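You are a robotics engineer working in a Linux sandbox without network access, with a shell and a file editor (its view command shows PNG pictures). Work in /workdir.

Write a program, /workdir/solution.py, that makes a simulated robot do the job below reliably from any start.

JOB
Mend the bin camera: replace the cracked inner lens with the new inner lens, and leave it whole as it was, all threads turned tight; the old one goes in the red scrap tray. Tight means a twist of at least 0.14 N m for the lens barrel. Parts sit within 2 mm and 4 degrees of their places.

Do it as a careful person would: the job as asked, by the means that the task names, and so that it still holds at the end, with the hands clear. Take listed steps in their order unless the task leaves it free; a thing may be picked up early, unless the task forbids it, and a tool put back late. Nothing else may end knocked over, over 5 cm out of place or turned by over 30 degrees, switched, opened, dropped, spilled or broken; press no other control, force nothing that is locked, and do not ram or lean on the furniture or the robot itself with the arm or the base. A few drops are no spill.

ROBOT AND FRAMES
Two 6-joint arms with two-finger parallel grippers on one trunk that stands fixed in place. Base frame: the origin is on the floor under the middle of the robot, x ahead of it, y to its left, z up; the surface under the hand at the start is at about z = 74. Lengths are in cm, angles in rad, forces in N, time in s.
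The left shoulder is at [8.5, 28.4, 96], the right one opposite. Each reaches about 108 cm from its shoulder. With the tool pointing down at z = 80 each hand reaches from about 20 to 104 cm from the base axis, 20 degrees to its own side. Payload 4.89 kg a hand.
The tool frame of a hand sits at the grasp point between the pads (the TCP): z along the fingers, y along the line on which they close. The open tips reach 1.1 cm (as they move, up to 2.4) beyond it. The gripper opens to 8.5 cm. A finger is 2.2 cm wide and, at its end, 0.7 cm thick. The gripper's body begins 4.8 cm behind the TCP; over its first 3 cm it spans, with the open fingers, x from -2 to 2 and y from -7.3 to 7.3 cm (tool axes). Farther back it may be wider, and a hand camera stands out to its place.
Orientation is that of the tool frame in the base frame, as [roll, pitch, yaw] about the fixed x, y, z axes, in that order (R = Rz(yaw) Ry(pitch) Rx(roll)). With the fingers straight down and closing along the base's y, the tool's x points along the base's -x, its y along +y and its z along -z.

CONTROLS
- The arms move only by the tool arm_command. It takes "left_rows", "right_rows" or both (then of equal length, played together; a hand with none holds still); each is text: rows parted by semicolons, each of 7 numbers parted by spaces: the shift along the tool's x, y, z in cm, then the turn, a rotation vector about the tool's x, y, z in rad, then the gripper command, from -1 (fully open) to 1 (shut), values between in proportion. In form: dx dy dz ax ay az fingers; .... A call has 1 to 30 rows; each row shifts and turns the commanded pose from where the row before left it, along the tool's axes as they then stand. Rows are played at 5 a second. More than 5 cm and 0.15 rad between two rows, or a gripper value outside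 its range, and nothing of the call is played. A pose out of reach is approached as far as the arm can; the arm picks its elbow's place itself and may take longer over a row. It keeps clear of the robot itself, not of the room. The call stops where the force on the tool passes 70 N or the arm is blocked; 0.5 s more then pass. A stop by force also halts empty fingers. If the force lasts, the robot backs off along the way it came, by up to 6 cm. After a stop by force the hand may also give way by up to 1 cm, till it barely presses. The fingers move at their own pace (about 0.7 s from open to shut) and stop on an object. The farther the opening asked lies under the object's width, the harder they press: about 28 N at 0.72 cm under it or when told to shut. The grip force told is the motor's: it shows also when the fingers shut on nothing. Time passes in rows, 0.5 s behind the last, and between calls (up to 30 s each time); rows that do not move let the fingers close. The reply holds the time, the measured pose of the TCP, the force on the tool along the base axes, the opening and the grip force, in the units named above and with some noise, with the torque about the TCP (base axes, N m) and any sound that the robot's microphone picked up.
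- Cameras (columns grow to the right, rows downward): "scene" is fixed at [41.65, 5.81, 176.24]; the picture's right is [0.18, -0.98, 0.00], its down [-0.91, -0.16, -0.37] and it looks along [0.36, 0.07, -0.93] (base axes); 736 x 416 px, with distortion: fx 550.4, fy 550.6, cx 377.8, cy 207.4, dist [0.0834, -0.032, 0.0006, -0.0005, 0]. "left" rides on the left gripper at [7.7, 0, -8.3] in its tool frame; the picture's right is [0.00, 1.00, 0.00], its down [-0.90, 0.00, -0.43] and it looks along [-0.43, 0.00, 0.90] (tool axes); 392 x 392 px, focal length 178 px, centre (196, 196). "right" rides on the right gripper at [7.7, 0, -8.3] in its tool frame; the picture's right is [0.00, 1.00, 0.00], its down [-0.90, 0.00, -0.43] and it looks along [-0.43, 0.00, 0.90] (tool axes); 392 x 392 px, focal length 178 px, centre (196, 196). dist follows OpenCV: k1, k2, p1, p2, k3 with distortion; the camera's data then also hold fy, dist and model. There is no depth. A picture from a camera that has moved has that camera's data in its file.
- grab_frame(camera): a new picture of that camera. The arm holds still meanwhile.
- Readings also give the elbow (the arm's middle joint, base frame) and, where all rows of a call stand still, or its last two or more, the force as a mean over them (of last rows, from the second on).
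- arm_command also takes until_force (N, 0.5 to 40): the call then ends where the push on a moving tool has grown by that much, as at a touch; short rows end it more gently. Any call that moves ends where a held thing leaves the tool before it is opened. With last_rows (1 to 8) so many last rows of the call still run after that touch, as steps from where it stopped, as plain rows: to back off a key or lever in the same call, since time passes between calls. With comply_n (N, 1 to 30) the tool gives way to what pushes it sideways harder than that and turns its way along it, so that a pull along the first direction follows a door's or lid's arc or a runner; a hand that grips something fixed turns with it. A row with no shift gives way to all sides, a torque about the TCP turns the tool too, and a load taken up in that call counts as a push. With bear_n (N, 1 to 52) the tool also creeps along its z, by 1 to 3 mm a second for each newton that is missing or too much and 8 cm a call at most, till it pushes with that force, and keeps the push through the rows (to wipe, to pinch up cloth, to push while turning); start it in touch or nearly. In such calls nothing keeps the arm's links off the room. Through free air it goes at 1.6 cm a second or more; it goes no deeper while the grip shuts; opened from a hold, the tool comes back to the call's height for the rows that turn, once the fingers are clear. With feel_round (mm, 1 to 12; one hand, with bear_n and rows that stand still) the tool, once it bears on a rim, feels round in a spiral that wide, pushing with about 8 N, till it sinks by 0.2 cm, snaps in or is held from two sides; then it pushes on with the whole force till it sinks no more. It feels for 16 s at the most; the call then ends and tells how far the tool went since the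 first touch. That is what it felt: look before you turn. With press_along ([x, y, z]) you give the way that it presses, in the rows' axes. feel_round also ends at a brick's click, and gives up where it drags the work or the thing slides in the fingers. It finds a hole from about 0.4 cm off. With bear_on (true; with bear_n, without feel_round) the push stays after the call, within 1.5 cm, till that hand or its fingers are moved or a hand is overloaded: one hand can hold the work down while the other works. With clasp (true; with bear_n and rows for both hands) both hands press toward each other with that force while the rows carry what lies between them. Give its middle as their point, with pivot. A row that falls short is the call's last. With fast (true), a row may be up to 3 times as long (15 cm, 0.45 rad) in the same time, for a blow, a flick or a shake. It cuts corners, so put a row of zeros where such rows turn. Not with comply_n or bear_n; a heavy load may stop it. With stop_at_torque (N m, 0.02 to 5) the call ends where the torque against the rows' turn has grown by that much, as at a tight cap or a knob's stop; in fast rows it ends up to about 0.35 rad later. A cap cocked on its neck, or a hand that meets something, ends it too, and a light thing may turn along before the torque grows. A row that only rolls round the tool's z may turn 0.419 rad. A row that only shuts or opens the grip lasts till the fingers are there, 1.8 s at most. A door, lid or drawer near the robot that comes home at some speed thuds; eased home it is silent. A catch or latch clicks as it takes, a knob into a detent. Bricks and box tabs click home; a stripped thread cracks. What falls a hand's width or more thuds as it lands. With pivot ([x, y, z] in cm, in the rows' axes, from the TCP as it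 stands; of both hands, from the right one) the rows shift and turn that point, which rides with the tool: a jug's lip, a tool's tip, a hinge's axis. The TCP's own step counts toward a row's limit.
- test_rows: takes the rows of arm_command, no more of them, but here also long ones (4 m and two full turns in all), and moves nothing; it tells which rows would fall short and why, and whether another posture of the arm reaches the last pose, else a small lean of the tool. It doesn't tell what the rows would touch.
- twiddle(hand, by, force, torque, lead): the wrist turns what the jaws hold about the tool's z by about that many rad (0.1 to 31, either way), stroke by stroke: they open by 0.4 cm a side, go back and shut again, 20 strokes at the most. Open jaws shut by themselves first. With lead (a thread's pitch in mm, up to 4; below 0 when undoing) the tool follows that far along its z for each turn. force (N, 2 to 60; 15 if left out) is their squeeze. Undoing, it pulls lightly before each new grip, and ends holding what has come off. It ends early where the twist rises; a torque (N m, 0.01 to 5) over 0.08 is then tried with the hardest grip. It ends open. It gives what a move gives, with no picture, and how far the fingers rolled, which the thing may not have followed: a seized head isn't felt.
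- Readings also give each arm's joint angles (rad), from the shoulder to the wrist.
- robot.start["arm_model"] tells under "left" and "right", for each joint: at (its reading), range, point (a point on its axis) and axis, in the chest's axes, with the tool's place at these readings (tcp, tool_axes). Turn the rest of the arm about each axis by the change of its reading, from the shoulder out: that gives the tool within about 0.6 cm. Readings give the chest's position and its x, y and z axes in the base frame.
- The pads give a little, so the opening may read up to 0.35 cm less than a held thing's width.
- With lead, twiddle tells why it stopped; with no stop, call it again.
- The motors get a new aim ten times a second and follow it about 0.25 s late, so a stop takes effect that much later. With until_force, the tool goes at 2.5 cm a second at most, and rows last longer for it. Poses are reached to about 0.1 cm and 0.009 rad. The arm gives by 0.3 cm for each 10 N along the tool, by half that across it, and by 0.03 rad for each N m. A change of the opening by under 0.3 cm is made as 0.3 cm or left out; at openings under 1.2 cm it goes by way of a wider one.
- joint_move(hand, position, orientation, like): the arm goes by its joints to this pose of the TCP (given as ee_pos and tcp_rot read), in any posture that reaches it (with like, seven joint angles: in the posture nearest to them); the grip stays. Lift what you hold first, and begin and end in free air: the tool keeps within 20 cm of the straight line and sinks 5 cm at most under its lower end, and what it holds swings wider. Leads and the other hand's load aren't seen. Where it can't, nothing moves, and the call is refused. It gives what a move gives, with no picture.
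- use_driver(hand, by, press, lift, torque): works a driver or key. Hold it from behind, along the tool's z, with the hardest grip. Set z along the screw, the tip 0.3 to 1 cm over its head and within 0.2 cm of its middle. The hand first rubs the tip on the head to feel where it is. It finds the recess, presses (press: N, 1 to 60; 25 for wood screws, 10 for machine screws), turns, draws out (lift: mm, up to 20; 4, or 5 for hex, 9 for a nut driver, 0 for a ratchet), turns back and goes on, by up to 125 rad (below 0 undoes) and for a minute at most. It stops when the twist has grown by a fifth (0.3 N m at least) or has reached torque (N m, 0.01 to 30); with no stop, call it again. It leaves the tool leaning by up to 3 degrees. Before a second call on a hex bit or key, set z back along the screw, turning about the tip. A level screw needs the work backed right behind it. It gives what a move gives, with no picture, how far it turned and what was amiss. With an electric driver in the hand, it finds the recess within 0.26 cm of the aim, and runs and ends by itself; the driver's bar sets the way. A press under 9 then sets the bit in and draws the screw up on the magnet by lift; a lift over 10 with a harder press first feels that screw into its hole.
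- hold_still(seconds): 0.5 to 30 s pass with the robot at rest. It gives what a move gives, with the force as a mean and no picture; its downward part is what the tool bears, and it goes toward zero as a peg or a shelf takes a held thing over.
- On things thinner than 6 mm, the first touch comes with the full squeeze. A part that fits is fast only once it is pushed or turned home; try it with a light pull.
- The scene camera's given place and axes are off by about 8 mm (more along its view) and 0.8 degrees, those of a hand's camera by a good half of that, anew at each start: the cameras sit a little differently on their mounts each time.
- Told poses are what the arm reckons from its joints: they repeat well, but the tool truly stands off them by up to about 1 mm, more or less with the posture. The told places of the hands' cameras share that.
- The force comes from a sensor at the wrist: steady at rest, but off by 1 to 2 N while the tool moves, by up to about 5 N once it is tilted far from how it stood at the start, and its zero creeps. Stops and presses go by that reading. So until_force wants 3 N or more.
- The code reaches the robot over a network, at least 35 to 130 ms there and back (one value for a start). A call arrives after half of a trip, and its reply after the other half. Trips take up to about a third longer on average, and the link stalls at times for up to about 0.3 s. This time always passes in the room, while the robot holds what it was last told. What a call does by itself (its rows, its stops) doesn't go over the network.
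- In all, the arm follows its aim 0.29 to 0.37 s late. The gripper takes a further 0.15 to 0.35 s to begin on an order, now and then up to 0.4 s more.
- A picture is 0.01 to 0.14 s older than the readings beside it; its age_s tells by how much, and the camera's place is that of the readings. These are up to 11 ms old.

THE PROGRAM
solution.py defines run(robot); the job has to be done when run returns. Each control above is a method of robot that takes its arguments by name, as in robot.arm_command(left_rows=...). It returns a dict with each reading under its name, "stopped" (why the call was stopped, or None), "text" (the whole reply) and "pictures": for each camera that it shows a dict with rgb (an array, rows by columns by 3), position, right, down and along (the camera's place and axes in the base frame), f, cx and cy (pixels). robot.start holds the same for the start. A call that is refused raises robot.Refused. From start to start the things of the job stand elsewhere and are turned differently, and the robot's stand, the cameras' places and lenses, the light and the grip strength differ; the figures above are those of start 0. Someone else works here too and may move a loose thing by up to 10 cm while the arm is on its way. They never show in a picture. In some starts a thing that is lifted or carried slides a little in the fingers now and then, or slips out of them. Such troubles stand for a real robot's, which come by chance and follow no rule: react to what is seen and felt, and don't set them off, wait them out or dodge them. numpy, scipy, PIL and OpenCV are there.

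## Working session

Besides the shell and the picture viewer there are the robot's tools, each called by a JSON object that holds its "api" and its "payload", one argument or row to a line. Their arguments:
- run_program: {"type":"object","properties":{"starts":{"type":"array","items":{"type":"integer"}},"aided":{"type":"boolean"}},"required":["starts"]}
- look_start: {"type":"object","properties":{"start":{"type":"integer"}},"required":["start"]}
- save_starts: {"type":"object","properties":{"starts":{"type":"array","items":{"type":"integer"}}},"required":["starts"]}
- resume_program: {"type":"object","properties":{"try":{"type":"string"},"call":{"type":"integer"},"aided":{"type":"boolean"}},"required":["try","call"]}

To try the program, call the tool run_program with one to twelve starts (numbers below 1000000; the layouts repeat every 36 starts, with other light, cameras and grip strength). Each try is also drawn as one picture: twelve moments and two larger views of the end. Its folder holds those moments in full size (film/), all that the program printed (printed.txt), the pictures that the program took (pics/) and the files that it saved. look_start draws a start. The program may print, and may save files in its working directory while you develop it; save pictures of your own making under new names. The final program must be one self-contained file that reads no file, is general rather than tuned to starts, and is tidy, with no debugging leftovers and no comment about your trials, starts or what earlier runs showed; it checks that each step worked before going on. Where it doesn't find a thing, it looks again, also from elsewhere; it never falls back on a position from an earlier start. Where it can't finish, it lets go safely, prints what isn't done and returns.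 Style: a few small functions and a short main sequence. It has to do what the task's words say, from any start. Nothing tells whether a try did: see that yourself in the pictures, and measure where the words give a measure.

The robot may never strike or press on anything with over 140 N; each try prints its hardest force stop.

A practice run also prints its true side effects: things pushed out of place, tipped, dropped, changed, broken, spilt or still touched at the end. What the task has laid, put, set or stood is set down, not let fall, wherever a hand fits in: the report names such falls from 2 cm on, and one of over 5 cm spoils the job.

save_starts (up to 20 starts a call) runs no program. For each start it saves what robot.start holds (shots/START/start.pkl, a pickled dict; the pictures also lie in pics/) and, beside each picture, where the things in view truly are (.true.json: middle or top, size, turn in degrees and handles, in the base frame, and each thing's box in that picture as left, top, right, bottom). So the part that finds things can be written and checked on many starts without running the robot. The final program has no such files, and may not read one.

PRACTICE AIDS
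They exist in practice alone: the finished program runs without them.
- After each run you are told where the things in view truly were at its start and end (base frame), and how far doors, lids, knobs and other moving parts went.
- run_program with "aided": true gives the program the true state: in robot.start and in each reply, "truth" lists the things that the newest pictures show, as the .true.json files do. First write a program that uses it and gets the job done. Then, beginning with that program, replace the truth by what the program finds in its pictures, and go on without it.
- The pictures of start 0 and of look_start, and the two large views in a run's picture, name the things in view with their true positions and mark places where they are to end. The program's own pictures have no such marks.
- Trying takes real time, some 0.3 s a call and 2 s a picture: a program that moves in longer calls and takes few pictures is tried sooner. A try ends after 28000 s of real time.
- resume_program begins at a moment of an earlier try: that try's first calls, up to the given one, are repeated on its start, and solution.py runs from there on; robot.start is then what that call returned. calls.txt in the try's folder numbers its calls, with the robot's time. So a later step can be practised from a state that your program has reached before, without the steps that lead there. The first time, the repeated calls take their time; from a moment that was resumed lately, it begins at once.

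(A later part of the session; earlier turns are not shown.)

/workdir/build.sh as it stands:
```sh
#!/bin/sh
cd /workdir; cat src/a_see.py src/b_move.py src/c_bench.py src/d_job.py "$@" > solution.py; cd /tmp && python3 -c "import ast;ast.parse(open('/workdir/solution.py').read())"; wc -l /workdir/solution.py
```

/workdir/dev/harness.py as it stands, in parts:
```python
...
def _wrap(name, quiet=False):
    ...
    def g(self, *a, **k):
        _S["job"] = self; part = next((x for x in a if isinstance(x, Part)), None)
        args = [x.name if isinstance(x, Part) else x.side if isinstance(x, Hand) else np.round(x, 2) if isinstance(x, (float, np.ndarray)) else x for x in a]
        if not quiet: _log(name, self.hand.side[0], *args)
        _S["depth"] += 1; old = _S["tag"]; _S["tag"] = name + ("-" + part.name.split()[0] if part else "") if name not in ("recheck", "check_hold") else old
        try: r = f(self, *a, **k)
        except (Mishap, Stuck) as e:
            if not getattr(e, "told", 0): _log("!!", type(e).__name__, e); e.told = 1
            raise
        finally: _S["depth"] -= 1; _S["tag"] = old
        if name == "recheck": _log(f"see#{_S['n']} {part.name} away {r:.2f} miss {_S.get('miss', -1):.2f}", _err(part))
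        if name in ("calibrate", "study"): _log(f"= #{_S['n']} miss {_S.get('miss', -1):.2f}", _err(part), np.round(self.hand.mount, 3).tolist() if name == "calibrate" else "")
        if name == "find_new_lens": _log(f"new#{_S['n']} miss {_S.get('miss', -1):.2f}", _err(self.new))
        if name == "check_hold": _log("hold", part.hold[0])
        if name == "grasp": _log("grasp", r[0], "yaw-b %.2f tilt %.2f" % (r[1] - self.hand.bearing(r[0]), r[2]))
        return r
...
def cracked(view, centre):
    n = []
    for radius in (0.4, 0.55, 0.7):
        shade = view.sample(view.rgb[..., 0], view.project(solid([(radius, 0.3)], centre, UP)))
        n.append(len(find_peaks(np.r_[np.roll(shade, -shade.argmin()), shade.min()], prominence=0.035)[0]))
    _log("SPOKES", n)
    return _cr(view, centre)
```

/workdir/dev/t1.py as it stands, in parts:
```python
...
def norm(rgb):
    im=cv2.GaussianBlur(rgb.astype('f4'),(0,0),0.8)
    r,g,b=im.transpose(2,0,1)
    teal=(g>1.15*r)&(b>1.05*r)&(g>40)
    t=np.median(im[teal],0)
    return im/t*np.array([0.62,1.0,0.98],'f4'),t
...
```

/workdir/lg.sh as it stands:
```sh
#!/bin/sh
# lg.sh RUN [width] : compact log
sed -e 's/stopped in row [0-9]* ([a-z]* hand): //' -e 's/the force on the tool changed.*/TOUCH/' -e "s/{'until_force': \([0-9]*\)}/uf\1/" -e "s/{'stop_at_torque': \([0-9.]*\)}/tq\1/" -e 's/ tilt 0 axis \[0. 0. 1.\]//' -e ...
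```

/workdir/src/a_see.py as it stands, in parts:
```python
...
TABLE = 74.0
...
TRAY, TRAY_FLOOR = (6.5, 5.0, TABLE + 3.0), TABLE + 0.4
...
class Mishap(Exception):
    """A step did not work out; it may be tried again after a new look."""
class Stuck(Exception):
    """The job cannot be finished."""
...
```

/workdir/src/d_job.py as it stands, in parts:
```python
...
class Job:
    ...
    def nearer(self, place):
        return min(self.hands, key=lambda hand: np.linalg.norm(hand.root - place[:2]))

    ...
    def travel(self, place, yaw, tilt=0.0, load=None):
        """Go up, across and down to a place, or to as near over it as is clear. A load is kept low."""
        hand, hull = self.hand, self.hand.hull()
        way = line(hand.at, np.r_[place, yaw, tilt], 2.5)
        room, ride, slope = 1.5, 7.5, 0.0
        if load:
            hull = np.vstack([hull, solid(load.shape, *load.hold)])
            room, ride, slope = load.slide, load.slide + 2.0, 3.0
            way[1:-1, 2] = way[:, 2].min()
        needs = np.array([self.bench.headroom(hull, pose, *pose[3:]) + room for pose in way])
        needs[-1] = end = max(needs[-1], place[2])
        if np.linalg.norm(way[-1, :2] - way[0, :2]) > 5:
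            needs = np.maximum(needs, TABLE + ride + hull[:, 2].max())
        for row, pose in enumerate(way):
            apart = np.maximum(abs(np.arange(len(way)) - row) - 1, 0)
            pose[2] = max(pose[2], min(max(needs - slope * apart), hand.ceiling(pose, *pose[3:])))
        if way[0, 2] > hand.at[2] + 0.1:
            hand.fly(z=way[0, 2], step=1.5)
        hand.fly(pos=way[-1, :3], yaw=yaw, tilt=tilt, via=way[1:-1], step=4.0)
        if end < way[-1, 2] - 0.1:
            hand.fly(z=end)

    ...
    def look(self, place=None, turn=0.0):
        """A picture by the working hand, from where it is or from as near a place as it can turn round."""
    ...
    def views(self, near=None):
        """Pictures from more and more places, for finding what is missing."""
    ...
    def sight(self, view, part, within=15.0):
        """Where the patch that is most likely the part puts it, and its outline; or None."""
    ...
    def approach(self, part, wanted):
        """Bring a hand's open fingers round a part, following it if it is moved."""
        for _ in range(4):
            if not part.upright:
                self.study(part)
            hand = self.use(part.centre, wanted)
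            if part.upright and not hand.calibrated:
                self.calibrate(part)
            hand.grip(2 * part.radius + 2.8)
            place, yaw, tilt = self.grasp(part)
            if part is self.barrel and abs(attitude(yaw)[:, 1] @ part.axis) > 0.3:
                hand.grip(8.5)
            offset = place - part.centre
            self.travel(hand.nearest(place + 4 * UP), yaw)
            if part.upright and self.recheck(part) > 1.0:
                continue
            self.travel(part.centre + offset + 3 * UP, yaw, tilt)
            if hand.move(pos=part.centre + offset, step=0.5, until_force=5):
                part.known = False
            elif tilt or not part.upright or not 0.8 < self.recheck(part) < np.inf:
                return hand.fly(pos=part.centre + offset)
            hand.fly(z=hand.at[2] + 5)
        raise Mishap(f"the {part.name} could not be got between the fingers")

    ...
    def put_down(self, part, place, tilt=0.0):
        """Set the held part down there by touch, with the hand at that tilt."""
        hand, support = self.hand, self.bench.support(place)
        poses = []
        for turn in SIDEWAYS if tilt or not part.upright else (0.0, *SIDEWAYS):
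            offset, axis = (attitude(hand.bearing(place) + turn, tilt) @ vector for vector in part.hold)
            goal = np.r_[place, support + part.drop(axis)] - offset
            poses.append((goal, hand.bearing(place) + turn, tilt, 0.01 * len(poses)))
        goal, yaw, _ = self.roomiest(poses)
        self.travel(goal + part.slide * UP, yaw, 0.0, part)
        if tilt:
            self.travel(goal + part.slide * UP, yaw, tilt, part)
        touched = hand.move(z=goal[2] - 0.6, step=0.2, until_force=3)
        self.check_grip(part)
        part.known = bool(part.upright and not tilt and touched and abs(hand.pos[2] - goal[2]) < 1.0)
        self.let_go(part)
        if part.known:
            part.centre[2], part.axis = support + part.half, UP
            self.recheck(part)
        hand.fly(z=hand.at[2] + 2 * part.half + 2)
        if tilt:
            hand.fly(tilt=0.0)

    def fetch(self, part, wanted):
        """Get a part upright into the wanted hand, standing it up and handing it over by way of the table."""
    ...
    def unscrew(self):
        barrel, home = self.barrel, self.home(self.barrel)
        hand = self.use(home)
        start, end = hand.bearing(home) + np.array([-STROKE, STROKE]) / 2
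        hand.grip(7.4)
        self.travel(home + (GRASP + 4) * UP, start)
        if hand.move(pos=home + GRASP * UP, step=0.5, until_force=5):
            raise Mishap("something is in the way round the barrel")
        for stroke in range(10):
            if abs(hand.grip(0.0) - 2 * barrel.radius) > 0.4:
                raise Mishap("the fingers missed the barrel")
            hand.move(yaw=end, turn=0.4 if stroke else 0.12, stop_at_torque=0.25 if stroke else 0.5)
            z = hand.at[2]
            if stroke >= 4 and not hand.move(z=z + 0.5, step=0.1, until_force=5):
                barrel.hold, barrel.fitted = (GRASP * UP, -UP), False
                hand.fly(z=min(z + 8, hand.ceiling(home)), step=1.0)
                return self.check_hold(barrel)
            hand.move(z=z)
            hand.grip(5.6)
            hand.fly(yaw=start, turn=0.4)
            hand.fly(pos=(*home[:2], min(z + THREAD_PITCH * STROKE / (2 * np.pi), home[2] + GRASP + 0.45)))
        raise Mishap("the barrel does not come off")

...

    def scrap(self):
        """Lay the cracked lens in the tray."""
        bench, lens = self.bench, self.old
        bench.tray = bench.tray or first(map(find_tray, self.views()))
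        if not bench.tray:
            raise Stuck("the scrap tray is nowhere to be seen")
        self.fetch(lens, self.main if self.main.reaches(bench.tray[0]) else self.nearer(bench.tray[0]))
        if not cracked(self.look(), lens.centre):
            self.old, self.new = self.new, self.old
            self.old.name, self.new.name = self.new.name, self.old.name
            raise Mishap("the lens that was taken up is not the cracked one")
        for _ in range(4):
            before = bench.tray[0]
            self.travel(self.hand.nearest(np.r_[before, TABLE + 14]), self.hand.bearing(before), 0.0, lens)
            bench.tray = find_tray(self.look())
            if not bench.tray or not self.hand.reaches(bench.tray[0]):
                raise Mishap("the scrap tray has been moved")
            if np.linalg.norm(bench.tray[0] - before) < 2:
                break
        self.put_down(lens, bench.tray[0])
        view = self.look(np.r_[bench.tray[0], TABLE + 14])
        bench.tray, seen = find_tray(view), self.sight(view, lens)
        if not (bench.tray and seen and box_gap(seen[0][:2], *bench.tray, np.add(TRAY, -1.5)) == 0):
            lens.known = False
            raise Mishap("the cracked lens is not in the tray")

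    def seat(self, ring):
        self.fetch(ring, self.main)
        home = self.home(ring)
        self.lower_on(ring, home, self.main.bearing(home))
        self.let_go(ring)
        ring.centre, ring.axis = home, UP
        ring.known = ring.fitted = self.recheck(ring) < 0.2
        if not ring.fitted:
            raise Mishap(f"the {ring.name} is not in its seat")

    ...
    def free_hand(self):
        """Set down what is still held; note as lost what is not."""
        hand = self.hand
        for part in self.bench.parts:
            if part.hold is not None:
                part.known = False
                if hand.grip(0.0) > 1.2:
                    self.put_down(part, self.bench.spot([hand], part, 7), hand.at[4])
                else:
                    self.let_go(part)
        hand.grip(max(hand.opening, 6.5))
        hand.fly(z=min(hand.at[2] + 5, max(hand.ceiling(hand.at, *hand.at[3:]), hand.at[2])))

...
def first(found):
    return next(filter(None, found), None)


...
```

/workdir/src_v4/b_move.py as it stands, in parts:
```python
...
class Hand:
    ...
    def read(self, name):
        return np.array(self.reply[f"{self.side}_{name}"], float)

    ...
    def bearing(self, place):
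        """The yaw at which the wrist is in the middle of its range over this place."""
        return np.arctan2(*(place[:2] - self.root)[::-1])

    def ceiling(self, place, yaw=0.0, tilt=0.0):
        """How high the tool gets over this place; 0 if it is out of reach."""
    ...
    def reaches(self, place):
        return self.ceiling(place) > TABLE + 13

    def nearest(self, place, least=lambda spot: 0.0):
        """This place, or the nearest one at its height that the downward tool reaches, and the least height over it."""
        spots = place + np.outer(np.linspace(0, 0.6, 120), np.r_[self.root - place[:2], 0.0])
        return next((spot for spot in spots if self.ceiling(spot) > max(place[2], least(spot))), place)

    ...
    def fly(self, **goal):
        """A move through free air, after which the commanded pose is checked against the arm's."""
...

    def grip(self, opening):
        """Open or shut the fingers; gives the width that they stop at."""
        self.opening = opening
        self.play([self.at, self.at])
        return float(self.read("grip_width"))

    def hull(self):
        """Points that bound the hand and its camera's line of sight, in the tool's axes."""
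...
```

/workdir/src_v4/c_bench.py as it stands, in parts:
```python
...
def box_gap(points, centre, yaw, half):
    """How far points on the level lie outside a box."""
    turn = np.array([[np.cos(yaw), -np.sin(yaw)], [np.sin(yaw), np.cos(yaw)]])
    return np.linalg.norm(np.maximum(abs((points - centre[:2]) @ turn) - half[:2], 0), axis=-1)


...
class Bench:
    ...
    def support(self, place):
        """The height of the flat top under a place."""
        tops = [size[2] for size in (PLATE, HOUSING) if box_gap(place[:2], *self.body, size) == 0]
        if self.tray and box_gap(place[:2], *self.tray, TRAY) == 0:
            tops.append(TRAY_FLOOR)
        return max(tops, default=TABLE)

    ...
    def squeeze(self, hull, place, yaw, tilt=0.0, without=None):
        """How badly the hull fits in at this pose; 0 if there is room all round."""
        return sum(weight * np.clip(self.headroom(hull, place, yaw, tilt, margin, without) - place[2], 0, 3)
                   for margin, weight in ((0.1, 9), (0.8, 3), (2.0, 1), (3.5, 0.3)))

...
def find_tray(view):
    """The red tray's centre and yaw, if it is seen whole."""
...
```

View /workdir/pics/v.png

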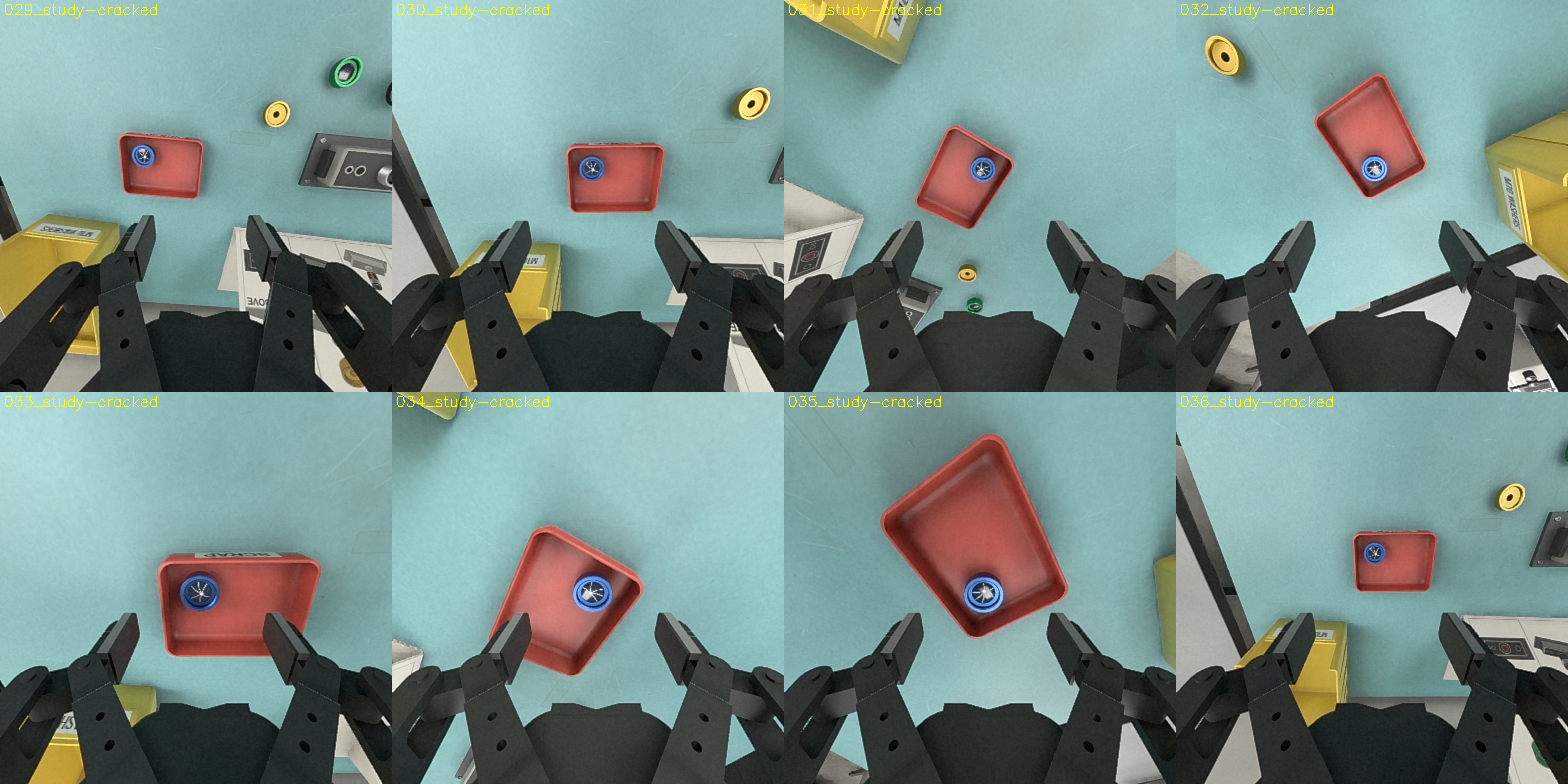

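```bash
cd /workdir && python3 - <<'EOF'
def sub(f,a,b):
    s=open(f).read(); assert s.count(a)==1,(f,a,s.count(a)); open(f,'w').write(s.replace(a,b))
D='src/d_job.py'
sub(D,'''        hand, hull = self.hand, self.hand.hull()
        poses = [pose for pose in poses if hand.ceiling(*pose[:3]) > pose[0][2] + 7
                 and abs(pose[1] - hand.bearing(pose[0])) < 2.9]
        if not poses:
            raise Stuck("a part lies out of reach")
        return min(poses, key=lambda pose: self.bench.squeeze(hull, *pose[:3], part) + pose[3])[:3]
''','''        hand, hull, rated = self.hand, self.hand.hull(), []
        for place, yaw, tilt, dislike in poses:
            lift = hand.ceiling(place, yaw, tilt) - place[2]
            if lift > 4 and abs(yaw - hand.bearing(place)) < 2.9:
                cost = self.bench.squeeze(hull, place, yaw, tilt, part) + dislike + 3 * max(7 - lift, 0)
                rated.append((cost, (place, yaw, tilt)))
        if not rated:
            raise Stuck("a part lies out of reach")
        return min(rated, key=lambda entry: entry[0])[1]
''')
sub(D,'''        """Bring a hand's open fingers round a part, following it if it is moved."""
        for _ in range(4):''','''        """Bring a hand's open fingers round a part, following it if it is moved, and closer if they touch."""
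        for play in (2.8, 2.4, 1.8, 1.2):''')
sub(D,"hand.grip(2 * part.radius + 2.8)","hand.grip(2 * part.radius + play)")
sub(D,"            hand.fly(z=hand.at[2] + 5)\n        raise Mishap(f\"the {part.name} could","            hand.fly(z=place[2] + 4)\n        raise Mishap(f\"the {part.name} could")
a=open(D).read(); i=a.index('    def scrap(self):'); j=a.index('    def seat(self')
a=a[:i]+'''    def in_tray(self, lens):
        """Whether a new look shows the tray, and the lens well inside it."""
        bench = self.bench
        view = self.look(np.r_[bench.tray[0], TABLE + 14])
        bench.tray, seen = find_tray(view), self.sight(view, lens)
        lens.known = bool(bench.tray and seen and box_gap(seen[0][:2], *bench.tray, np.add(TRAY, -1.5)) == 0)
        return lens.known

    def lay_in_tray(self, lens):
        """Carry the held lens to the tray, following the tray if it is moved, and set it down there."""
        bench = self.bench
        for _ in range(4):
            before = bench.tray[0]
            self.travel(self.hand.nearest(np.r_[before, TABLE + 14]), self.hand.bearing(before), 0.0, lens)
            bench.tray = find_tray(self.look())
            if not bench.tray or not self.hand.reaches(bench.tray[0]):
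                raise Mishap("the scrap tray has been moved")
            if np.linalg.norm(bench.tray[0] - before) < 2:
                break
        self.put_down(lens, bench.tray[0])
        if not self.in_tray(lens):
            raise Mishap("the cracked lens is not in the tray")

    def scrap(self):
        """Lay the cracked lens in the tray. Where it has slipped in and the fingers do not fit, it stays."""
        bench, lens = self.bench, self.old
        bench.tray = bench.tray or first(map(find_tray, self.views()))
        if not bench.tray:
            raise Stuck("the scrap tray is nowhere to be seen")
        try:
            self.fetch(lens, self.main if self.main.reaches(bench.tray[0]) else self.nearer(bench.tray[0]))
        except Mishap:
            if lens.hold is None and bench.support(lens.centre) == TRAY_FLOOR and self.in_tray(lens):
                return
            raise
        if not cracked(self.look(), lens.centre):
            self.old, self.new = self.new, self.old
            self.old.name, self.new.name = self.new.name, self.old.name
            raise Mishap("the lens that was taken up is not the cracked one")
        self.lay_in_tray(lens)

'''+a[j:]
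open(D,'w').write(a)
sub('dev/harness.py',"x.side if isinstance(x, Hand) else","x.side if isinstance(x, Hand) else '' if isinstance(x, list) else")
EOF
sed -n '/def approach/,/def close_on/p' src/d_job.py; ./build.sh dev/harness.py dev/chaos_old.py
```

```text
    def approach(self, part, wanted):
        """Bring a hand's open fingers round a part, following it if it is moved, and closer if they touch."""
        for play in (2.8, 2.4, 1.8, 1.2):
            if not part.upright:
                self.study(part)
            hand = self.use(part.centre, wanted)
            if part.upright and not hand.calibrated:
                self.calibrate(part)
            hand.grip(2 * part.radius + play)
            place, yaw, tilt = self.grasp(part)
            if part is self.barrel and abs(attitude(yaw)[:, 1] @ part.axis) > 0.3:
                hand.grip(8.5)
            offset = place - part.centre
            self.travel(hand.nearest(place + 4 * UP), yaw)
            if part.upright and self.recheck(part) > 1.0:
                continue
            self.travel(part.centre + offset + 3 * UP, yaw, tilt)
            if hand.move(pos=part.centre + offset, step=0.5, until_force=5):
                part.known = False
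            elif tilt or not part.upright or not 0.8 < self.recheck(part) < np.inf:
                return hand.fly(pos=part.centre + offset)
            hand.fly(z=place[2] + 4)
        raise Mishap(f"the {part.name} could not be got between the fingers")

    def close_on(self, part):
1225 /workdir/solution.py
```

```bash
cd /workdir && python3 - <<'EOF'
def sub(f,a,b):
    s=open(f).read(); assert s.count(a)==1,(f,a,s.count(a)); open(f,'w').write(s.replace(a,b))
B,D='src/b_move.py','src/d_job.py'
sub(B,'''    def grip(self, opening):''','''    def rise(self, by, step=3.0):
        """Go straight up by so much, or as far as the arm reaches."""
        spare = self.ceiling(self.at, *self.at[3:]) - self.at[2]
        self.fly(z=self.at[2] + np.clip(spare, 0, by), step=step)

    def grip(self, opening):''')
sub(D,"hand.fly(z=place[2] + 4)","hand.rise(5)")
sub(D,"hand.fly(z=min(hand.at[2] + 5, max(hand.ceiling(hand.at, *hand.at[3:]), hand.at[2])))","hand.rise(5)")
sub(D,"hand.fly(z=hand.at[2] + 2 * part.half + 2)","hand.rise(2 * part.half + 2)")
sub(D,"hand.fly(z=min(z + 8, hand.ceiling(home)), step=1.0)","hand.rise(7.5, step=1.0)")
EOF
./build.sh dev/harness.py dev/chaos_old.py
```

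```text
1230 /workdir/solution.py
```

{"api": "run_program", "payload": {
  "starts": [1077,1070,1078,1079,1080,1081,1082,1083,1084,1085,1086,1087],
  "aided": true
}}

```text
start 1077: the program ran to its end; ended at 748 s after 406 calls; force stops 0; side effects: none; picture: runs/031_start1077/film.png
truly, at the start (base frame, cm): inner lens middle [77.0, 23.6, 74.9], turned 170.0 degrees; light filter middle [87.5, -5.0, 84.1], turned -90.0 degrees; lens barrel middle [87.5, -5.0, 82.0], turned -90.0 degrees; red scrap tray top [90.5, -40.0, 74.4], turned 90.0 degrees
truly, at the end (base frame, cm): inner lens middle [87.5, -5.0, 80.2], turned 135.0 degrees; light filter middle [87.5, -5.0, 84.1], turned 88.0 degrees; lens barrel middle [87.5, -5.0, 82.0], turned 124.0 degrees; cracked inner lens middle [90.4, -40.1, 75.3], turned -74.0 degrees; red scrap tray top [90.5, -40.1, 74.4], turned 90.0 degrees
The new lens is fitted, the barrel is tight and the cracked lens is in the tray.

start 1070: the program ran to its end; ended at 959 s after 495 calls; force stops 0; side effects: none; picture: runs/031_start1070/film.png
truly, at the start (base frame, cm): inner lens middle [93.3, 19.1, 74.9], turned 126.0 degrees; light filter middle [87.5, 5.0, 84.1], turned -90.0 degrees; lens barrel middle [87.5, 5.0, 82.0], turned -90.0 degrees; red scrap tray top [90.5, -30.0, 74.4], turned 90.0 degrees
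truly, at the end (base frame, cm): light filter middle [87.5, 5.0, 84.1], turned -87.0 degrees; lens barrel middle [87.5, 5.0, 82.0], turned 103.0 degrees; cracked inner lens middle [90.5, -30.1, 75.3], turned -1.0 degrees; red scrap tray top [90.5, -30.0, 74.4], turned 90.0 degrees
The new lens is fitted, the barrel is tight and the cracked lens is in the tray.

start 1078: the program ran to its end; ended at 806 s after 444 calls; force stops 0; side effects: none; picture: runs/031_start1078/film.png
truly, at the start (base frame, cm): inner lens middle [88.4, -0.1, 74.9], turned -92.0 degrees; light filter middle [77.5, -5.0, 84.1], turned -90.0 degrees; lens barrel middle [77.5, -5.0, 82.0], turned -90.0 degrees; red scrap tray top [80.5, -40.0, 74.4], turned 90.0 degrees; scrap tray middle [80.5, -40.0, 75.5], turned -90.0 degrees
truly, at the end (base frame, cm): inner lens middle [77.5, -5.0, 80.2], turned 7.0 degrees; lens barrel middle [77.5, -5.0, 82.0], turned -178.0 degrees; cracked inner lens middle [80.5, -40.1, 75.3], turned -20.0 degrees; red scrap tray top [80.5, -40.0, 74.4], turned 90.0 degrees
The new lens is fitted, the barrel is tight and the cracked lens is in the tray.

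start 1079: the program ran to its end; ended at 625 s after 336 calls; force stops 0; side effects: none; picture: runs/031_start1079/film.png
truly, at the start (base frame, cm): inner lens middle [65.9, 19.6, 74.9], turned -52.0 degrees; light filter middle [82.5, 0.0, 84.1], turned -90.0 degrees; lens barrel middle [82.5, 0.0, 82.0], turned -90.0 degrees; red scrap tray top [85.5, -35.0, 74.4], turned 90.0 degrees
truly, at the end (base frame, cm): inner lens middle [82.5, 0.0, 80.2], turned -69.0 degrees; light filter middle [82.5, 0.0, 84.1], turned -102.0 degrees; lens barrel middle [82.5, 0.0, 82.0], turned 126.0 degrees; cracked inner lens middle [85.4, -35.0, 75.3], turned 11.0 degrees; red scrap tray top [85.5, -35.0, 74.4], turned 90.0 degrees
The new lens is fitted, the barrel is tight and the cracked lens is in the tray.

start 1080: the program ran to its end; ended at 768 s after 405 calls; force stops 0; side effects: none; picture: runs/031_start1080/film.png
truly, at the start (base frame, cm): inner lens middle [76.2, 42.9, 74.9], turned 66.0 degrees; light filter middle [77.5, 15.0, 84.1], turned -90.0 degrees; lens barrel middle [77.5, 15.0, 82.0], turned -90.0 degrees; red scrap tray top [80.5, -20.0, 74.4], turned 90.0 degrees; scrap tray middle [80.5, -20.0, 75.5], turned -90.0 degrees
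truly, at the end (base frame, cm): light filter middle [77.5, 15.0, 84.1], turned 95.0 degrees; lens barrel middle [77.5, 15.0, 82.0], turned 127.0 degrees; cracked inner lens middle [80.3, -20.0, 75.3], turned 50.0 degrees; red scrap tray top [80.5, -20.0, 74.4], turned 90.0 degrees
The new lens is fitted, the barrel is tight and the cracked lens is in the tray.

start 1081: the program ran to its end; ended at 1553 s after 749 calls; force stops 0; side effects: none; picture: runs/031_start1081/film.png
truly, at the start (base frame, cm): inner lens middle [83.9, 16.3, 74.9], turned 56.0 degrees; light filter middle [72.5, 10.0, 84.1], turned -90.0 degrees; lens barrel middle [72.5, 10.0, 82.0], turned -90.0 degrees; red scrap tray top [75.5, -25.0, 74.4], turned 90.0 degrees; scrap tray middle [75.5, -25.0, 75.5], turned -90.0 degrees
truly, at the end (base frame, cm): light filter middle [72.5, 10.0, 84.1], turned 86.0 degrees; lens barrel middle [72.5, 10.0, 82.0], turned -175.0 degrees; cracked inner lens middle [75.4, -25.3, 75.3], turned -101.0 degrees; red scrap tray top [75.5, -25.2, 74.4], turned 91.0 degrees
The new lens is fitted, the barrel is tight and the cracked lens is in the tray.

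start 1082: the program ran to its end; ended at 860 s after 441 calls; force stops 0; side effects: none; picture: runs/031_start1082/film.png
truly, at the start (base frame, cm): inner lens middle [95.7, 33.8, 74.9], turned 104.0 degrees; light filter middle [82.5, 15.0, 84.1], turned -90.0 degrees; lens barrel middle [82.5, 15.0, 82.0], turned -90.0 degrees; red scrap tray top [85.5, -20.0, 74.4], turned 90.0 degrees
truly, at the end (base frame, cm): light filter middle [82.5, 15.0, 84.1], turned -96.0 degrees; lens barrel middle [82.5, 15.0, 82.0], turned 125.0 degrees; cracked inner lens middle [85.5, -20.0, 75.3], turned -132.0 degrees; red scrap tray top [85.5, -20.0, 74.4], turned 90.0 degrees
The new lens is fitted, the barrel is tight and the cracked lens is in the tray.

start 1083: the program ran to its end; ended at 981 s after 481 calls; force stops 0; side effects: none; picture: runs/031_start1083/film.png
truly, at the start (base frame, cm): inner lens middle [61.3, 18.3, 74.9], turned 69.0 degrees; light filter middle [72.5, 10.0, 84.1], turned -90.0 degrees; lens barrel middle [72.5, 10.0, 82.0], turned -90.0 degrees; red scrap tray top [75.5, -25.0, 74.4], turned 90.0 degrees; scrap tray middle [75.5, -25.0, 75.5], turned -90.0 degrees; leaflet middle [98.0, 11.1, 87.3], turned -91.0 degrees; parts bin middle [99.5, -42.0, 80.2], turned -94.0 degrees
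truly, at the end (base frame, cm): light filter middle [72.5, 10.0, 84.1], turned -96.0 degrees; lens barrel middle [72.5, 10.0, 82.0], turned 146.0 degrees; cracked inner lens middle [75.4, -24.9, 75.3], turned -133.0 degrees; red scrap tray top [75.5, -25.0, 74.4], turned 90.0 degrees
The new lens is fitted, the barrel is tight and the cracked lens is in the tray.

start 1084: the program ran to its end; ended at 1724 s after 851 calls; force stops 0; side effects: cm scrap was pushed out of place; picture: runs/031_start1084/film.png
truly, at the start (base frame, cm): inner lens middle [72.2, 18.7, 74.9], turned -22.0 degrees; light filter middle [77.5, 0.0, 84.1], turned -90.0 degrees; lens barrel middle [77.5, 0.0, 82.0], turned -90.0 degrees; red scrap tray top [80.5, -35.0, 74.4], turned 90.0 degrees; scrap tray middle [80.5, -35.0, 75.5], turned -90.0 degrees
truly, at the end (base frame, cm): inner lens middle [77.5, 0.0, 80.2], turned -35.0 degrees; light filter middle [77.5, 0.1, 84.1], turned -101.0 degrees; lens barrel middle [77.5, 0.0, 82.0], turned 53.0 degrees; cracked inner lens middle [68.4, -33.2, 75.3], turned 115.0 degrees; red scrap tray top [68.5, -33.3, 74.4], turned 170.0 degrees; scrap tray middle [68.5, -33.3, 75.5], turned -10.0 degrees
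The new lens is fitted, the barrel is tight and the cracked lens is in the tray.

start 1085: the program ran to its end; ended at 788 s after 404 calls; force stops 0; side effects: none; picture: runs/031_start1085/film.png
truly, at the start (base frame, cm): inner lens middle [75.9, 31.5, 74.9], turned 87.0 degrees; light filter middle [72.5, 15.0, 84.1], turned -90.0 degrees; lens barrel middle [72.5, 15.0, 82.0], turned -90.0 degrees; red scrap tray top [75.5, -20.0, 74.4], turned 90.0 degrees; scrap tray middle [75.5, -20.0, 75.5], turned -90.0 degrees
truly, at the end (base frame, cm): light filter middle [72.5, 15.1, 84.1], turned 92.0 degrees; lens barrel middle [72.5, 15.0, 82.0], turned 125.0 degrees; cracked inner lens middle [75.3, -20.0, 75.3], turned -83.0 degrees; red scrap tray top [75.5, -20.0, 74.4], turned 90.0 degrees
The new lens is fitted, the barrel is tight and the cracked lens is in the tray.

start 1086: the program ran to its end; ended at 780 s after 395 calls; force stops 0; side effects: none; picture: runs/031_start1086/film.png
truly, at the start (base frame, cm): inner lens middle [93.0, 25.1, 74.9], turned 6.0 degrees; light filter middle [82.5, 10.0, 84.1], turned -90.0 degrees; lens barrel middle [82.5, 10.0, 82.0], turned -90.0 degrees; red scrap tray top [85.5, -25.0, 74.4], turned 90.0 degrees; scrap tray middle [85.5, -25.0, 75.5], turned -90.0 degrees
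truly, at the end (base frame, cm): light filter middle [82.5, 10.0, 84.1], turned -142.0 degrees; lens barrel middle [82.5, 10.0, 82.0], turned 125.0 degrees; cracked inner lens middle [85.3, -25.0, 75.3], turned -133.0 degrees; red scrap tray top [85.5, -25.0, 74.4], turned 90.0 degrees
The new lens is fitted, the barrel is tight and the cracked lens is in the tray.

start 1087: the program ran to its end; ended at 598 s after 326 calls; force stops 0; side effects: none; picture: runs/031_start1087/film.png
truly, at the start (base frame, cm): inner lens middle [87.0, -12.3, 74.9], turned -100.0 degrees; light filter middle [77.5, -5.0, 84.1], turned -90.0 degrees; lens barrel middle [77.5, -5.0, 82.0], turned -90.0 degrees; red scrap tray top [80.5, -40.0, 74.4], turned 90.0 degrees; scrap tray middle [80.5, -40.0, 75.5], turned -90.0 degrees
truly, at the end (base frame, cm): light filter middle [77.5, -5.0, 84.1], turned 83.0 degrees; lens barrel middle [77.5, -5.0, 82.0], turned 124.0 degrees; cracked inner lens middle [80.3, -40.1, 75.3], turned -73.0 degrees; red scrap tray top [80.5, -40.0, 74.4], turned 90.0 degrees
The new lens is fitted, the barrel is tight and the cracked lens is in the tray.
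```

```bash
cd /workdir; ./lg.sh 031_start1084 170 | sed -n '/scrap/,/build/p' | head -150
```

```text
 155 307.4 scrap r
 155 307.4 approach r cracked lens right
 156 308.5 grasp [77.44 0.08 82.25] yaw-b 0.00 tilt 0.00
 159 313.2 see#33 cracked lens away 0.06 miss 0.10 err [-0.04 0.14 0. ] true [77.5 0. 80.2]
 161 316.9 > r uf5 [77.49, 0.14, 82.13] F [-0.4, -0.4, 0.0] Mz 0.01 w 6.4 
 162 316.9 see#34 cracked lens away 0.06 miss 0.08 err [-0.08 0.09 0. ] true [77.5 0. 80.2]
 163 318.2 close_on r cracked lens
 165 320.0 see#35 cracked lens away 0.02 miss 0.11 err [-0.06 0.1 0. ] true [77.5 0. 80.2]
 166 320.0 SPOKES [4, 6, 6]
 167 321.8 DROP cracked lens row 12 of 16 tilt 0.0
 168 326.4 !! Mishap dev drop
 168 326.4 free_hand r
 172 332.9 take_stock r
 172 332.9 study r cracked lens
 191 374.6 = #43 miss 0.37 err [-0.08 0.05 -0.04] true [79.6 -27. 74.9] tilt 0 axis [0.04 0.08 1. ] 
 191 374.6 scrap r
 191 374.6 approach r cracked lens right
 191 374.6 study r cracked lens
 210 420.3 = #50 miss 0.36 err [-0.04 0.08 0.02] true [79.6 -27. 74.9] tilt 0 axis [-0.01 0.06 1. ] 
 211 422.8 grasp [79.56 -26.92 76.97] yaw-b 0.00 tilt 0.00
 215 432.4 > r uf5 [79.55, -26.94, 76.93] F [-0.7, -0.2, 0.0] Mz 0.02 w 6.45 
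 216 433.6 close_on r cracked lens
 217 435.3 put_down r cracked lens [60. -32.] -0.01
 222 445.6 > r uf3 [60.08, -32.03, 76.99] F [-0.6, -0.1, 0.4] Mz -0.01 w 3.88 the force on the tool change 
 225 449.7 approach r cracked lens right
 225 449.7 study r cracked lens
 244 493.7 = #57 miss 0.40 err [0.02 0.02 -0.03] true [59.9 -32.1 74.9] 
 245 495.8 grasp [59.92 -32.08 76.92] yaw-b 0.00 tilt 0.00
 248 501.8 see#58 cracked lens away 0.02 miss 0.09 err [0.01 0.01 -0.03] true [59.9 -32.1 74.9]
 250 505.0 > r uf5 [59.91, -32.09, 78.75] F [-0.3, -1.2, 0.3] Mz -0.01 w 6.45 TOUCH
 251 506.3 study r cracked lens
 270 548.9 = #65 miss 0.39 err [0.02 0.03 -0.03] true [59.9 -32.1 74.9] 
 271 551.6 grasp [59.92 -32.07 76.92] yaw-b 0.00 tilt 0.00
 274 557.6 see#66 cracked lens away 0.02 miss 0.10 err [0.03 0.01 -0.03] true [59.9 -32.1 74.9]
 276 560.7 > r uf5 [59.99, -32.13, 78.85] F [-0.3, -0.1, 0.3] Mz 0.02 w 6.05 TOUCH
 277 562.0 study r cracked lens
 296 604.1 = #73 miss 0.42 err [0.01 0.04 -0.03] true [59.9 -32.1 74.9] 
 297 607.1 grasp [59.91 -32.06 76.92] yaw-b 0.00 tilt 0.00
 300 612.9 see#74 cracked lens away 0.05 miss 0.11 err [0.04 0.01 -0.03] true [59.9 -32.1 74.9]
 302 616.0 > r uf5 [60.01, -32.12, 79.0] F [-0.3, -0.8, 0.4] Mz 0.0 w 5.45 TOUCH
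 303 617.3 study r cracked lens
 322 659.7 = #81 miss 0.41 err [0.03 0.03 -0.03] true [59.9 -32.1 74.9] 
 323 661.9 grasp [59.93 -32.07 76.92] yaw-b 0.00 tilt 0.00
 326 667.7 see#82 cracked lens away 0.03 miss 0.12 err [0.01 0.05 -0.03] true [59.9 -32.1 74.9]
 328 670.8 > r uf5 [59.88, -31.99, 79.1] F [-0.3, -0.6, -0.2] Mz -0.02 w 4.85 TOUCH
 329 672.1 !! Mishap the cracked lens could not be got between the fingers
 329 672.1 free_hand r
 331 675.2 take_stock r
 331 675.2 study r cracked lens
 350 716.4 = #89 miss 0.39 err [0.04 0.03 -0.03] true [59.9 -32.1 74.9] 
 350 716.4 scrap r
 350 716.4 approach r cracked lens right
 351 718.7 grasp [59.94 -32.07 76.92] yaw-b 0.00 tilt 0.00
 354 724.7 see#90 cracked lens away 0.03 miss 0.09 err [0.02 0.02 -0.03] true [59.9 -32.1 74.9]
 356 727.9 > r uf5 [59.89, -32.16, 78.77] F [-1.2, -0.3, 0.7] Mz -0.02 w 6.45 TOUCH
 357 729.2 study r cracked lens
 376 771.1 = #97 miss 0.40 err [0.02 0.04 -0.03] true [59.9 -32.1 74.9] 
 377 773.7 grasp [59.92 -32.06 76.92] yaw-b 0.00 tilt 0.00
 380 779.6 see#98 cracked lens away 0.01 miss 0.13 err [0.03 0.03 -0.03] true [59.9 -32.1 74.9]
 382 782.8 > r uf5 [59.92, -32.02, 78.87] F [0.1, -0.9, 0.4] Mz 0.0 w 6.05 TOUCH
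 383 784.1 study r cracked lens
 402 826.7 = #105 miss 0.42 err [0.01 0.03 -0.03] true [59.9 -32.1 74.9] 
 403 828.7 grasp [59.91 -32.07 76.92] yaw-b 0.00 tilt 0.00
 406 834.7 see#106 cracked lens away 0.02 miss 0.11 err [-0.01 0.02 -0.03] true [59.9 -32.1 74.9]
 408 837.8 > r uf5 [59.88, -32.06, 78.98] F [0.0, -0.8, -0.3] Mz 0.02 w 5.45 TOUCH
 409 839.1 study r cracked lens
 428 881.4 = #113 miss 0.36 err [0.03 0.03 -0.03] true [59.9 -32.1 74.9] 
 429 884.1 grasp [59.93 -32.07 76.92] yaw-b 0.00 tilt 0.00
 432 890.0 see#114 cracked lens away 0.03 miss 0.12 err [-0.01 0.03 -0.03] true [59.9 -32.1 74.9]
 434 893.0 > r uf5 [59.91, -32.09, 79.08] F [-1.1, -0.7, 0.0] Mz -0.02 w 4.85 TOUCH
 435 894.4 !! Mishap the cracked lens could not be got between the fingers
 435 894.4 free_hand r
 437 896.9 take_stock r
 437 896.9 study r cracked lens
 456 937.8 = #121 miss 0.36 err [0.03 0.02 -0.03] true [59.9 -32.1 74.9] 
 456 937.8 scrap r
 456 937.8 approach r cracked lens right
 457 940.4 grasp [59.93 -32.08 76.92] yaw-b 0.00 tilt 0.00
 460 946.3 see#122 cracked lens away 0.04 miss 0.11 err [0. 0.04 -0.03] true [59.9 -32.1 74.9]
 462 949.5 > r uf5 [59.94, -32.15, 78.77] F [0.0, -1.4, 0.7] Mz 0.0 w 6.45 TOUCH
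 463 950.8 study r cracked lens
 482 992.4 = #129 miss 0.38 err [0.04 0.04 -0.03] true [59.9 -32.1 74.9] 
 483 994.5 grasp [59.94 -32.06 76.92] yaw-b 0.00 tilt 0.00
 486 1000.3 see#130 cracked lens away 0.03 miss 0.12 err [0.02 0.02 -0.03] true [59.9 -32.1 74.9]
 488 1003.4 > r uf5 [59.91, -32.11, 78.84] F [-0.2, 0.0, 1.1] Mz 0.01 w 6.05 TOUCH
 489 1004.7 study r cracked lens
 508 1046.8 = #137 miss 0.34 err [0.02 0.03 -0.03] true [59.9 -32.1 74.9] 
 509 1049.5 grasp [59.92 -32.07 76.92] yaw-b 0.00 tilt 0.00
 512 1055.4 see#138 cracked lens away 0.03 miss 0.15 err [-0.01 0.02 -0.03] true [59.9 -32.1 74.9]
 514 1058.4 > r uf5 [59.91, -32.07, 79.01] F [0.1, -1.0, 1.2] Mz 0.0 w 5.45 TOUCH
 515 1059.8 study r cracked lens
 534 1101.9 = #145 miss 0.31 err [0.04 0.04 -0.03] true [59.9 -32.1 74.9] 
 535 1104.8 grasp [59.94 -32.06 76.92] yaw-b 0.00 tilt 0.00
 538 1110.6 see#146 cracked lens away 0.04 miss 0.12 err [0.02 0. -0.03] true [59.9 -32.1 74.9]
 540 1113.6 > r uf5 [59.92, -32.09, 79.1] F [-0.4, -0.6, 0.9] Mz -0.01 w 4.85 TOUCH
 541 1114.9 !! Mishap the cracked lens could not be got between the fingers
 541 1114.9 free_hand r
 543 1118.0 take_stock r
 543 1118.0 study r cracked lens
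 562 1159.5 = #153 miss 0.31 err [0.02 0.03 -0.03] true [59.9 -32.1 74.9] 
 562 1159.5 scrap r
 562 1159.5 approach r cracked lens right
 563 1162.1 grasp [59.92 -32.07 76.92] yaw-b 0.00 tilt 0.00
 566 1168.0 see#154 cracked lens away 0.01 miss 0.09 err [0.01 0.03 -0.03] true [59.9 -32.1 74.9]
 568 1171.1 > r uf5 [59.89, -32.03, 78.75] F [-1.3, -0.1, 2.2] Mz -0.01 w 6.45 TOUCH
 569 1172.4 study r cracked lens
 588 1215.0 = #161 miss 0.35 err [0.04 0. -0.03] true [59.9 -32.1 74.9] 
 589 1217.5 grasp [59.94 -32.1 76.92] yaw-b 0.00 tilt 0.00
 592 1223.4 see#162 cracked lens away 0.06 miss 0.13 err [0. 0.05 -0.03] true [59.9 -32.1 74.9]
 594 1226.4 > r uf5 [59.92, -32.06, 78.89] F [-0.5, -0.4, 1.4] Mz 0.03 w 6.05 TOUCH
 595 1227.8 study r cracked lens
 614 1271.0 = #169 miss 0.26 err [0.04 0.02 -0.03] true [59.9 -32.1 74.9] 
 615 1273.8 grasp [59.94 -32.08 76.92] yaw-b 0.00 tilt 0.00
 618 1279.6 see#170 cracked lens away 0.05 miss 0.14 err [-0.01 0.03 -0.03] true [59.9 -32.1 74.9]
 620 1282.7 > r uf5 [59.86, -32.04, 78.97] F [-0.3, -1.3, -0.2] Mz -0.01 w 5.45 TOUCH
 621 1284.1 study r cracked lens
 640 1326.8 = #177 miss 0.21 err [0.03 0.04 -0.03] true [59.9 -32.1 74.9] 
 641 1328.8 grasp [59.93 -32.06 76.92] yaw-b 0.00 tilt 0.00
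 644 1334.8 see#178 cracked lens away 0.02 miss 0.15 err [0.01 0.03 -0.03] true [59.9 -32.1 74.9]
 646 1338.4 > r uf5 [59.93, -32.05, 76.91] F [-0.5, -1.5, 0.3] Mz 0.0 w 4.85 
 647 1338.4 see#179 cracked lens away 0.04 miss 0.12 err [0.05 0.03 -0.03] true [59.9 -32.1 74.9]
 648 1339.8 close_on r cracked lens
 650 1341.5 see#180 cracked lens away 0.04 miss 0.17 err [0.05 0.09 -0.03] true [59.9 -32.2 74.9]
 651 1341.5 SPOKES [4, 6, 6]
 654 1346.3 !! Mishap the scrap tray has been moved
 654 1346.3 free_hand r
 655 1347.7 put_down r cracked lens [63. 19.] 0.0
 658 1358.1 > r uf3 [63.02, 18.99, 76.96] F [-0.3, -0.8, 1.0] Mz -0.02 w 3.6 the force on the tool change 
 662 1364.0 take_stock r
 662 1364.0 study r cracked lens
 681 1406.2 = #189 miss 0.10 err [-0.07 0.04 -0.03] true [63.1 18.9 74.9] 
 681 1406.2 scrap r
 692 1438.7 approach r cracked lens right
 693 1440.0 grasp [63.03 18.94 76.92] yaw-b -1.40 tilt 0.00
 696 1444.7 see#194 cracked lens away 0.01 miss 0.10 err [-0.08 0.04 -0.03] true [63.1 18.9 74.9]
 698 1448.3 > r uf5 [63.01, 18.92, 76.9] F [-0.7, -0.9, 0.5] Mz -0.02 w 6.4 
 699 1448.3 see#195 cracked lens away 0.01 miss 0.11 err [-0.09 0.05 -0.03] true [63.1 18.9 74.9]
 700 1449.7 close_on r cracked lens
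 702 1451.6 see#196 cracked lens away 0.07 miss 0.23 err [-0.06 0.03 -0.03] true [63. 18.9 74.9]
 703 1451.6 SPOKES [6, 6, 6]
 706 1458.9 put_down r cracked lens [68.47 -33.22]
 708 1465.2 > r uf3 [68.43, -33.17, 77.57] F [0.1, -1.6, 1.0] Mz 0.01 w 3.55 the force on the tool change 
 710 1466.7 see#199 cracked lens away 0.07 miss 0.13 err [0.02 0.06 -0.02] true [68.4 -33.2 75.3]
 714 1473.4 build r
```

```bash
cd /workdir && ./lg.sh 031_start1081 170 | sed -n '/scrap/,/build/p' | grep -v "see#" | head -100; ./lg.sh 031_start1078 170 | tail -42
```

```text
 181 366.6 scrap l
 181 366.6 approach l cracked lens right
 183 374.9 calibrate r cracked lens
 194 402.4 = #44 miss 0.17 err [-0.01 0.04 0. ] true [72.5 10. 80.2] [-0.255, 0.326, 1.083, -0.009, 0.002, -0.001]
 195 404.6 grasp [72.49 10.04 82.25] yaw-b 0.00 tilt 0.00
 200 411.3 > r uf5 [72.47, 10.0, 82.23] F [-0.7, -0.7, 0.8] Mz 0.0 w 6.4 
 202 412.7 close_on r cracked lens
 205 414.5 SPOKES [4, 4, 6]
 206 416.2 DROP cracked lens row 1 of 16 tilt 0.78
 207 417.7 > r  [72.39, 9.94, 84.45] F [-1.1, -0.6, 1.9] Mz 0.0 w 3.55 ['right hand out of reach, approached as far as the arm can: row 4 (row 4: joint 3 at its end (1 is
 207 417.7 !! Mishap the right arm fell short of a pose
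 207 417.7 free_hand r
 208 418.9 put_down r cracked lens [67. -8.] 0.28
 212 428.0 > r uf3 [66.93, -7.51, 77.18] F [-0.6, -0.1, 3.3] Mz 0.03 w 3.55 the force on the tool change 
 217 435.2 take_stock r
 217 435.2 study r cracked lens
 237 487.5 = #55 miss 0.09 err [-0.02 0. -0.03] true [66.9 -7.9 74.9] 
 237 487.5 scrap l
 237 487.5 approach l cracked lens right
 240 500.3 grasp [66.88 -7.9 76.92] yaw-b 1.00 tilt 0.00
 245 510.5 > r uf5 [66.98, -7.85, 76.92] F [-0.9, -1.0, 0.5] Mz -0.01 w 6.55 
 247 511.9 close_on r cracked lens
 250 513.7 SPOKES [3, 3, 6]
 252 518.0 > r  [72.42, -19.4, 81.87] F [-0.5, 0.1, 0.5] Mz -0.01 w 0.0 the held thing left the tool; 
 252 518.0 !! Mishap the held thing left the tool; the commanded pose is now the measured one
 252 518.0 free_hand r
 256 523.9 take_stock r
 256 523.9 study r cracked lens
 279 580.8 = #66 miss 0.19 err [-0.04 -0.03 -0.03] true [79.5 -11.7 74.9] 
 279 580.8 scrap l
 279 580.8 approach l cracked lens right
 283 593.6 grasp [79.46 -11.73 76.92] yaw-b 0.80 tilt 0.00
 288 604.4 > r uf5 [79.48, -11.76, 76.88] F [-1.0, -0.6, 0.9] Mz -0.01 w 6.48 
 290 605.8 close_on r cracked lens
 293 607.6 SPOKES [4, 4, 6]
 296 612.0 put_down r cracked lens [75.44 -25.27]
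 298 617.7 > r uf3 [75.41, -25.28, 77.28] F [-0.6, -0.6, 1.4] Mz -0.01 w 3.55 the force on the tool change 
 304 624.3 build r
 342 597.6 free_hand r
 346 602.8 take_stock r
 346 602.8 study r lens barrel
 366 643.8 = #88 miss 0.64 err [0.05 -0.03 -0.05] true [68.5 -4.5 77.4] 
 366 643.8 in_place r light filter
 369 652.4 see#89 light filter away 0.11 miss 0.08 err [0. 0.01 0. ] true [77.6 -5.1 84.1]
 371 658.3 see#90 light filter away 0.05 miss 0.11 err [-0.06 0.02 0. ] true [77.6 -5.1 84.1]
 371 658.3 build r
 371 658.3 take_off_barrel r
 371 658.3 set_aside r lens barrel
 371 658.3 approach r lens barrel right
 372 659.5 grasp [68.55 -4.53 79.4 ] yaw-b -0.40 tilt 0.00
 375 663.7 see#91 lens barrel away 0.04 miss 0.07 err [0.02 -0.01 -0.05] true [68.5 -4.5 77.4]
 377 668.0 > r uf5 [68.47, -4.49, 79.41] F [0.0, 0.2, 0.1] Mz 0.03 w 7.39 
 378 668.0 see#92 lens barrel away 0.02 miss 0.40 err [0.02 0.02 -0.05] true [68.5 -4.5 77.4]
 379 669.2 close_on r lens barrel
 381 671.1 see#93 lens barrel away 0.08 miss 0.43 err [-0.02 -0.01 -0.05] true [68.5 -4.4 77.4]
 381 671.1 put_down r lens barrel [65. -5.]
 384 679.2 > r uf3 [65.05, -5.06, 79.41] F [0.3, 0.4, 0.9] Mz 0.0 w 4.48 the force on the tool change 
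 386 680.9 see#94 lens barrel away 0.02 miss 0.25 err [-0.01 0.06 -0.05] true [65. -5.1 77.4]
 387 682.6 screw_on r
 387 682.6 approach r lens barrel right
 388 684.2 grasp [64.99 -5.04 79.4 ] yaw-b 0.00 tilt 0.00
 390 685.7 see#95 lens barrel away 0.06 miss 0.10 err [0.03 0.01 -0.05] true [65. -5.1 77.4]
 392 690.0 > r uf5 [65.04, -5.09, 79.41] F [0.0, -0.9, 0.5] Mz 0.01 w 7.39 
 393 690.0 see#96 lens barrel away 0.07 miss 0.26 err [-0.03 0.06 -0.05] true [65. -5.1 77.4]
 394 691.3 close_on r lens barrel
 396 693.2 see#97 lens barrel away 0.08 miss 0.34 err [-0.04 0.04 -0.05] true [65. -5. 77.4]
 396 693.2 lower_on r lens barrel [77.5 -5.05 82.5 ] 2.88
 399 700.0 see#98 lens barrel away 0.02 miss 0.14 err [0.03 -0.03 -0.05] true [77.5 -5. 91.9]
 399 700.0 hold [0.01 0.05 2.1 ]
 402 709.8 > r uf4 [77.5, -4.99, 84.54] F [0.5, 0.2, 1.2] Mz -0.01 w 4.48 the force on the tool change 
 406 721.5 > r tq0.1 [77.5, -5.01, 84.43] F [0.2, -0.9, 0.4] Mz 0.01 w 4.48 
 412 736.2 > r tq0.1 [77.5, -5.02, 84.38] F [-0.6, 0.4, -0.3] Mz 0.04 w 4.56 
 418 750.9 > r tq0.1 [77.48, -5.06, 84.34] F [1.1, 0.3, 0.4] Mz 0.03 w 4.6 
 424 765.7 > r tq0.1 [77.53, -4.94, 84.24] F [0.6, 0.0, -0.2] Mz 0.01 w 4.6 
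 430 779.9 > r tq0.1 [77.51, -5.01, 84.17] F [0.5, 0.0, -0.7] Mz 0.0 w 4.56 
 436 790.4 > r tq0.1 [77.51, -4.99, 84.14] F [0.7, -0.1, 0.3] Mz -0.18 w 4.48 the torque grew by the amount 
 440 795.0 see#99 lens barrel away 0.04 miss 0.31 err [-0.04 -0.06 0. ] true [77.5 -5. 82. ]
 440 795.0 withdraw r
 440 795.0 free_hand r
 444 806.0 END real 514 {'inner lens': ([77.5, -5.0, 80.2], 0), 'light filter': ([77.5, -5.0, 84.1], 0), 'lens barrel': ([77.5, -5.0, 82.0], 0), 'red scrap tray': ([80.5,
```

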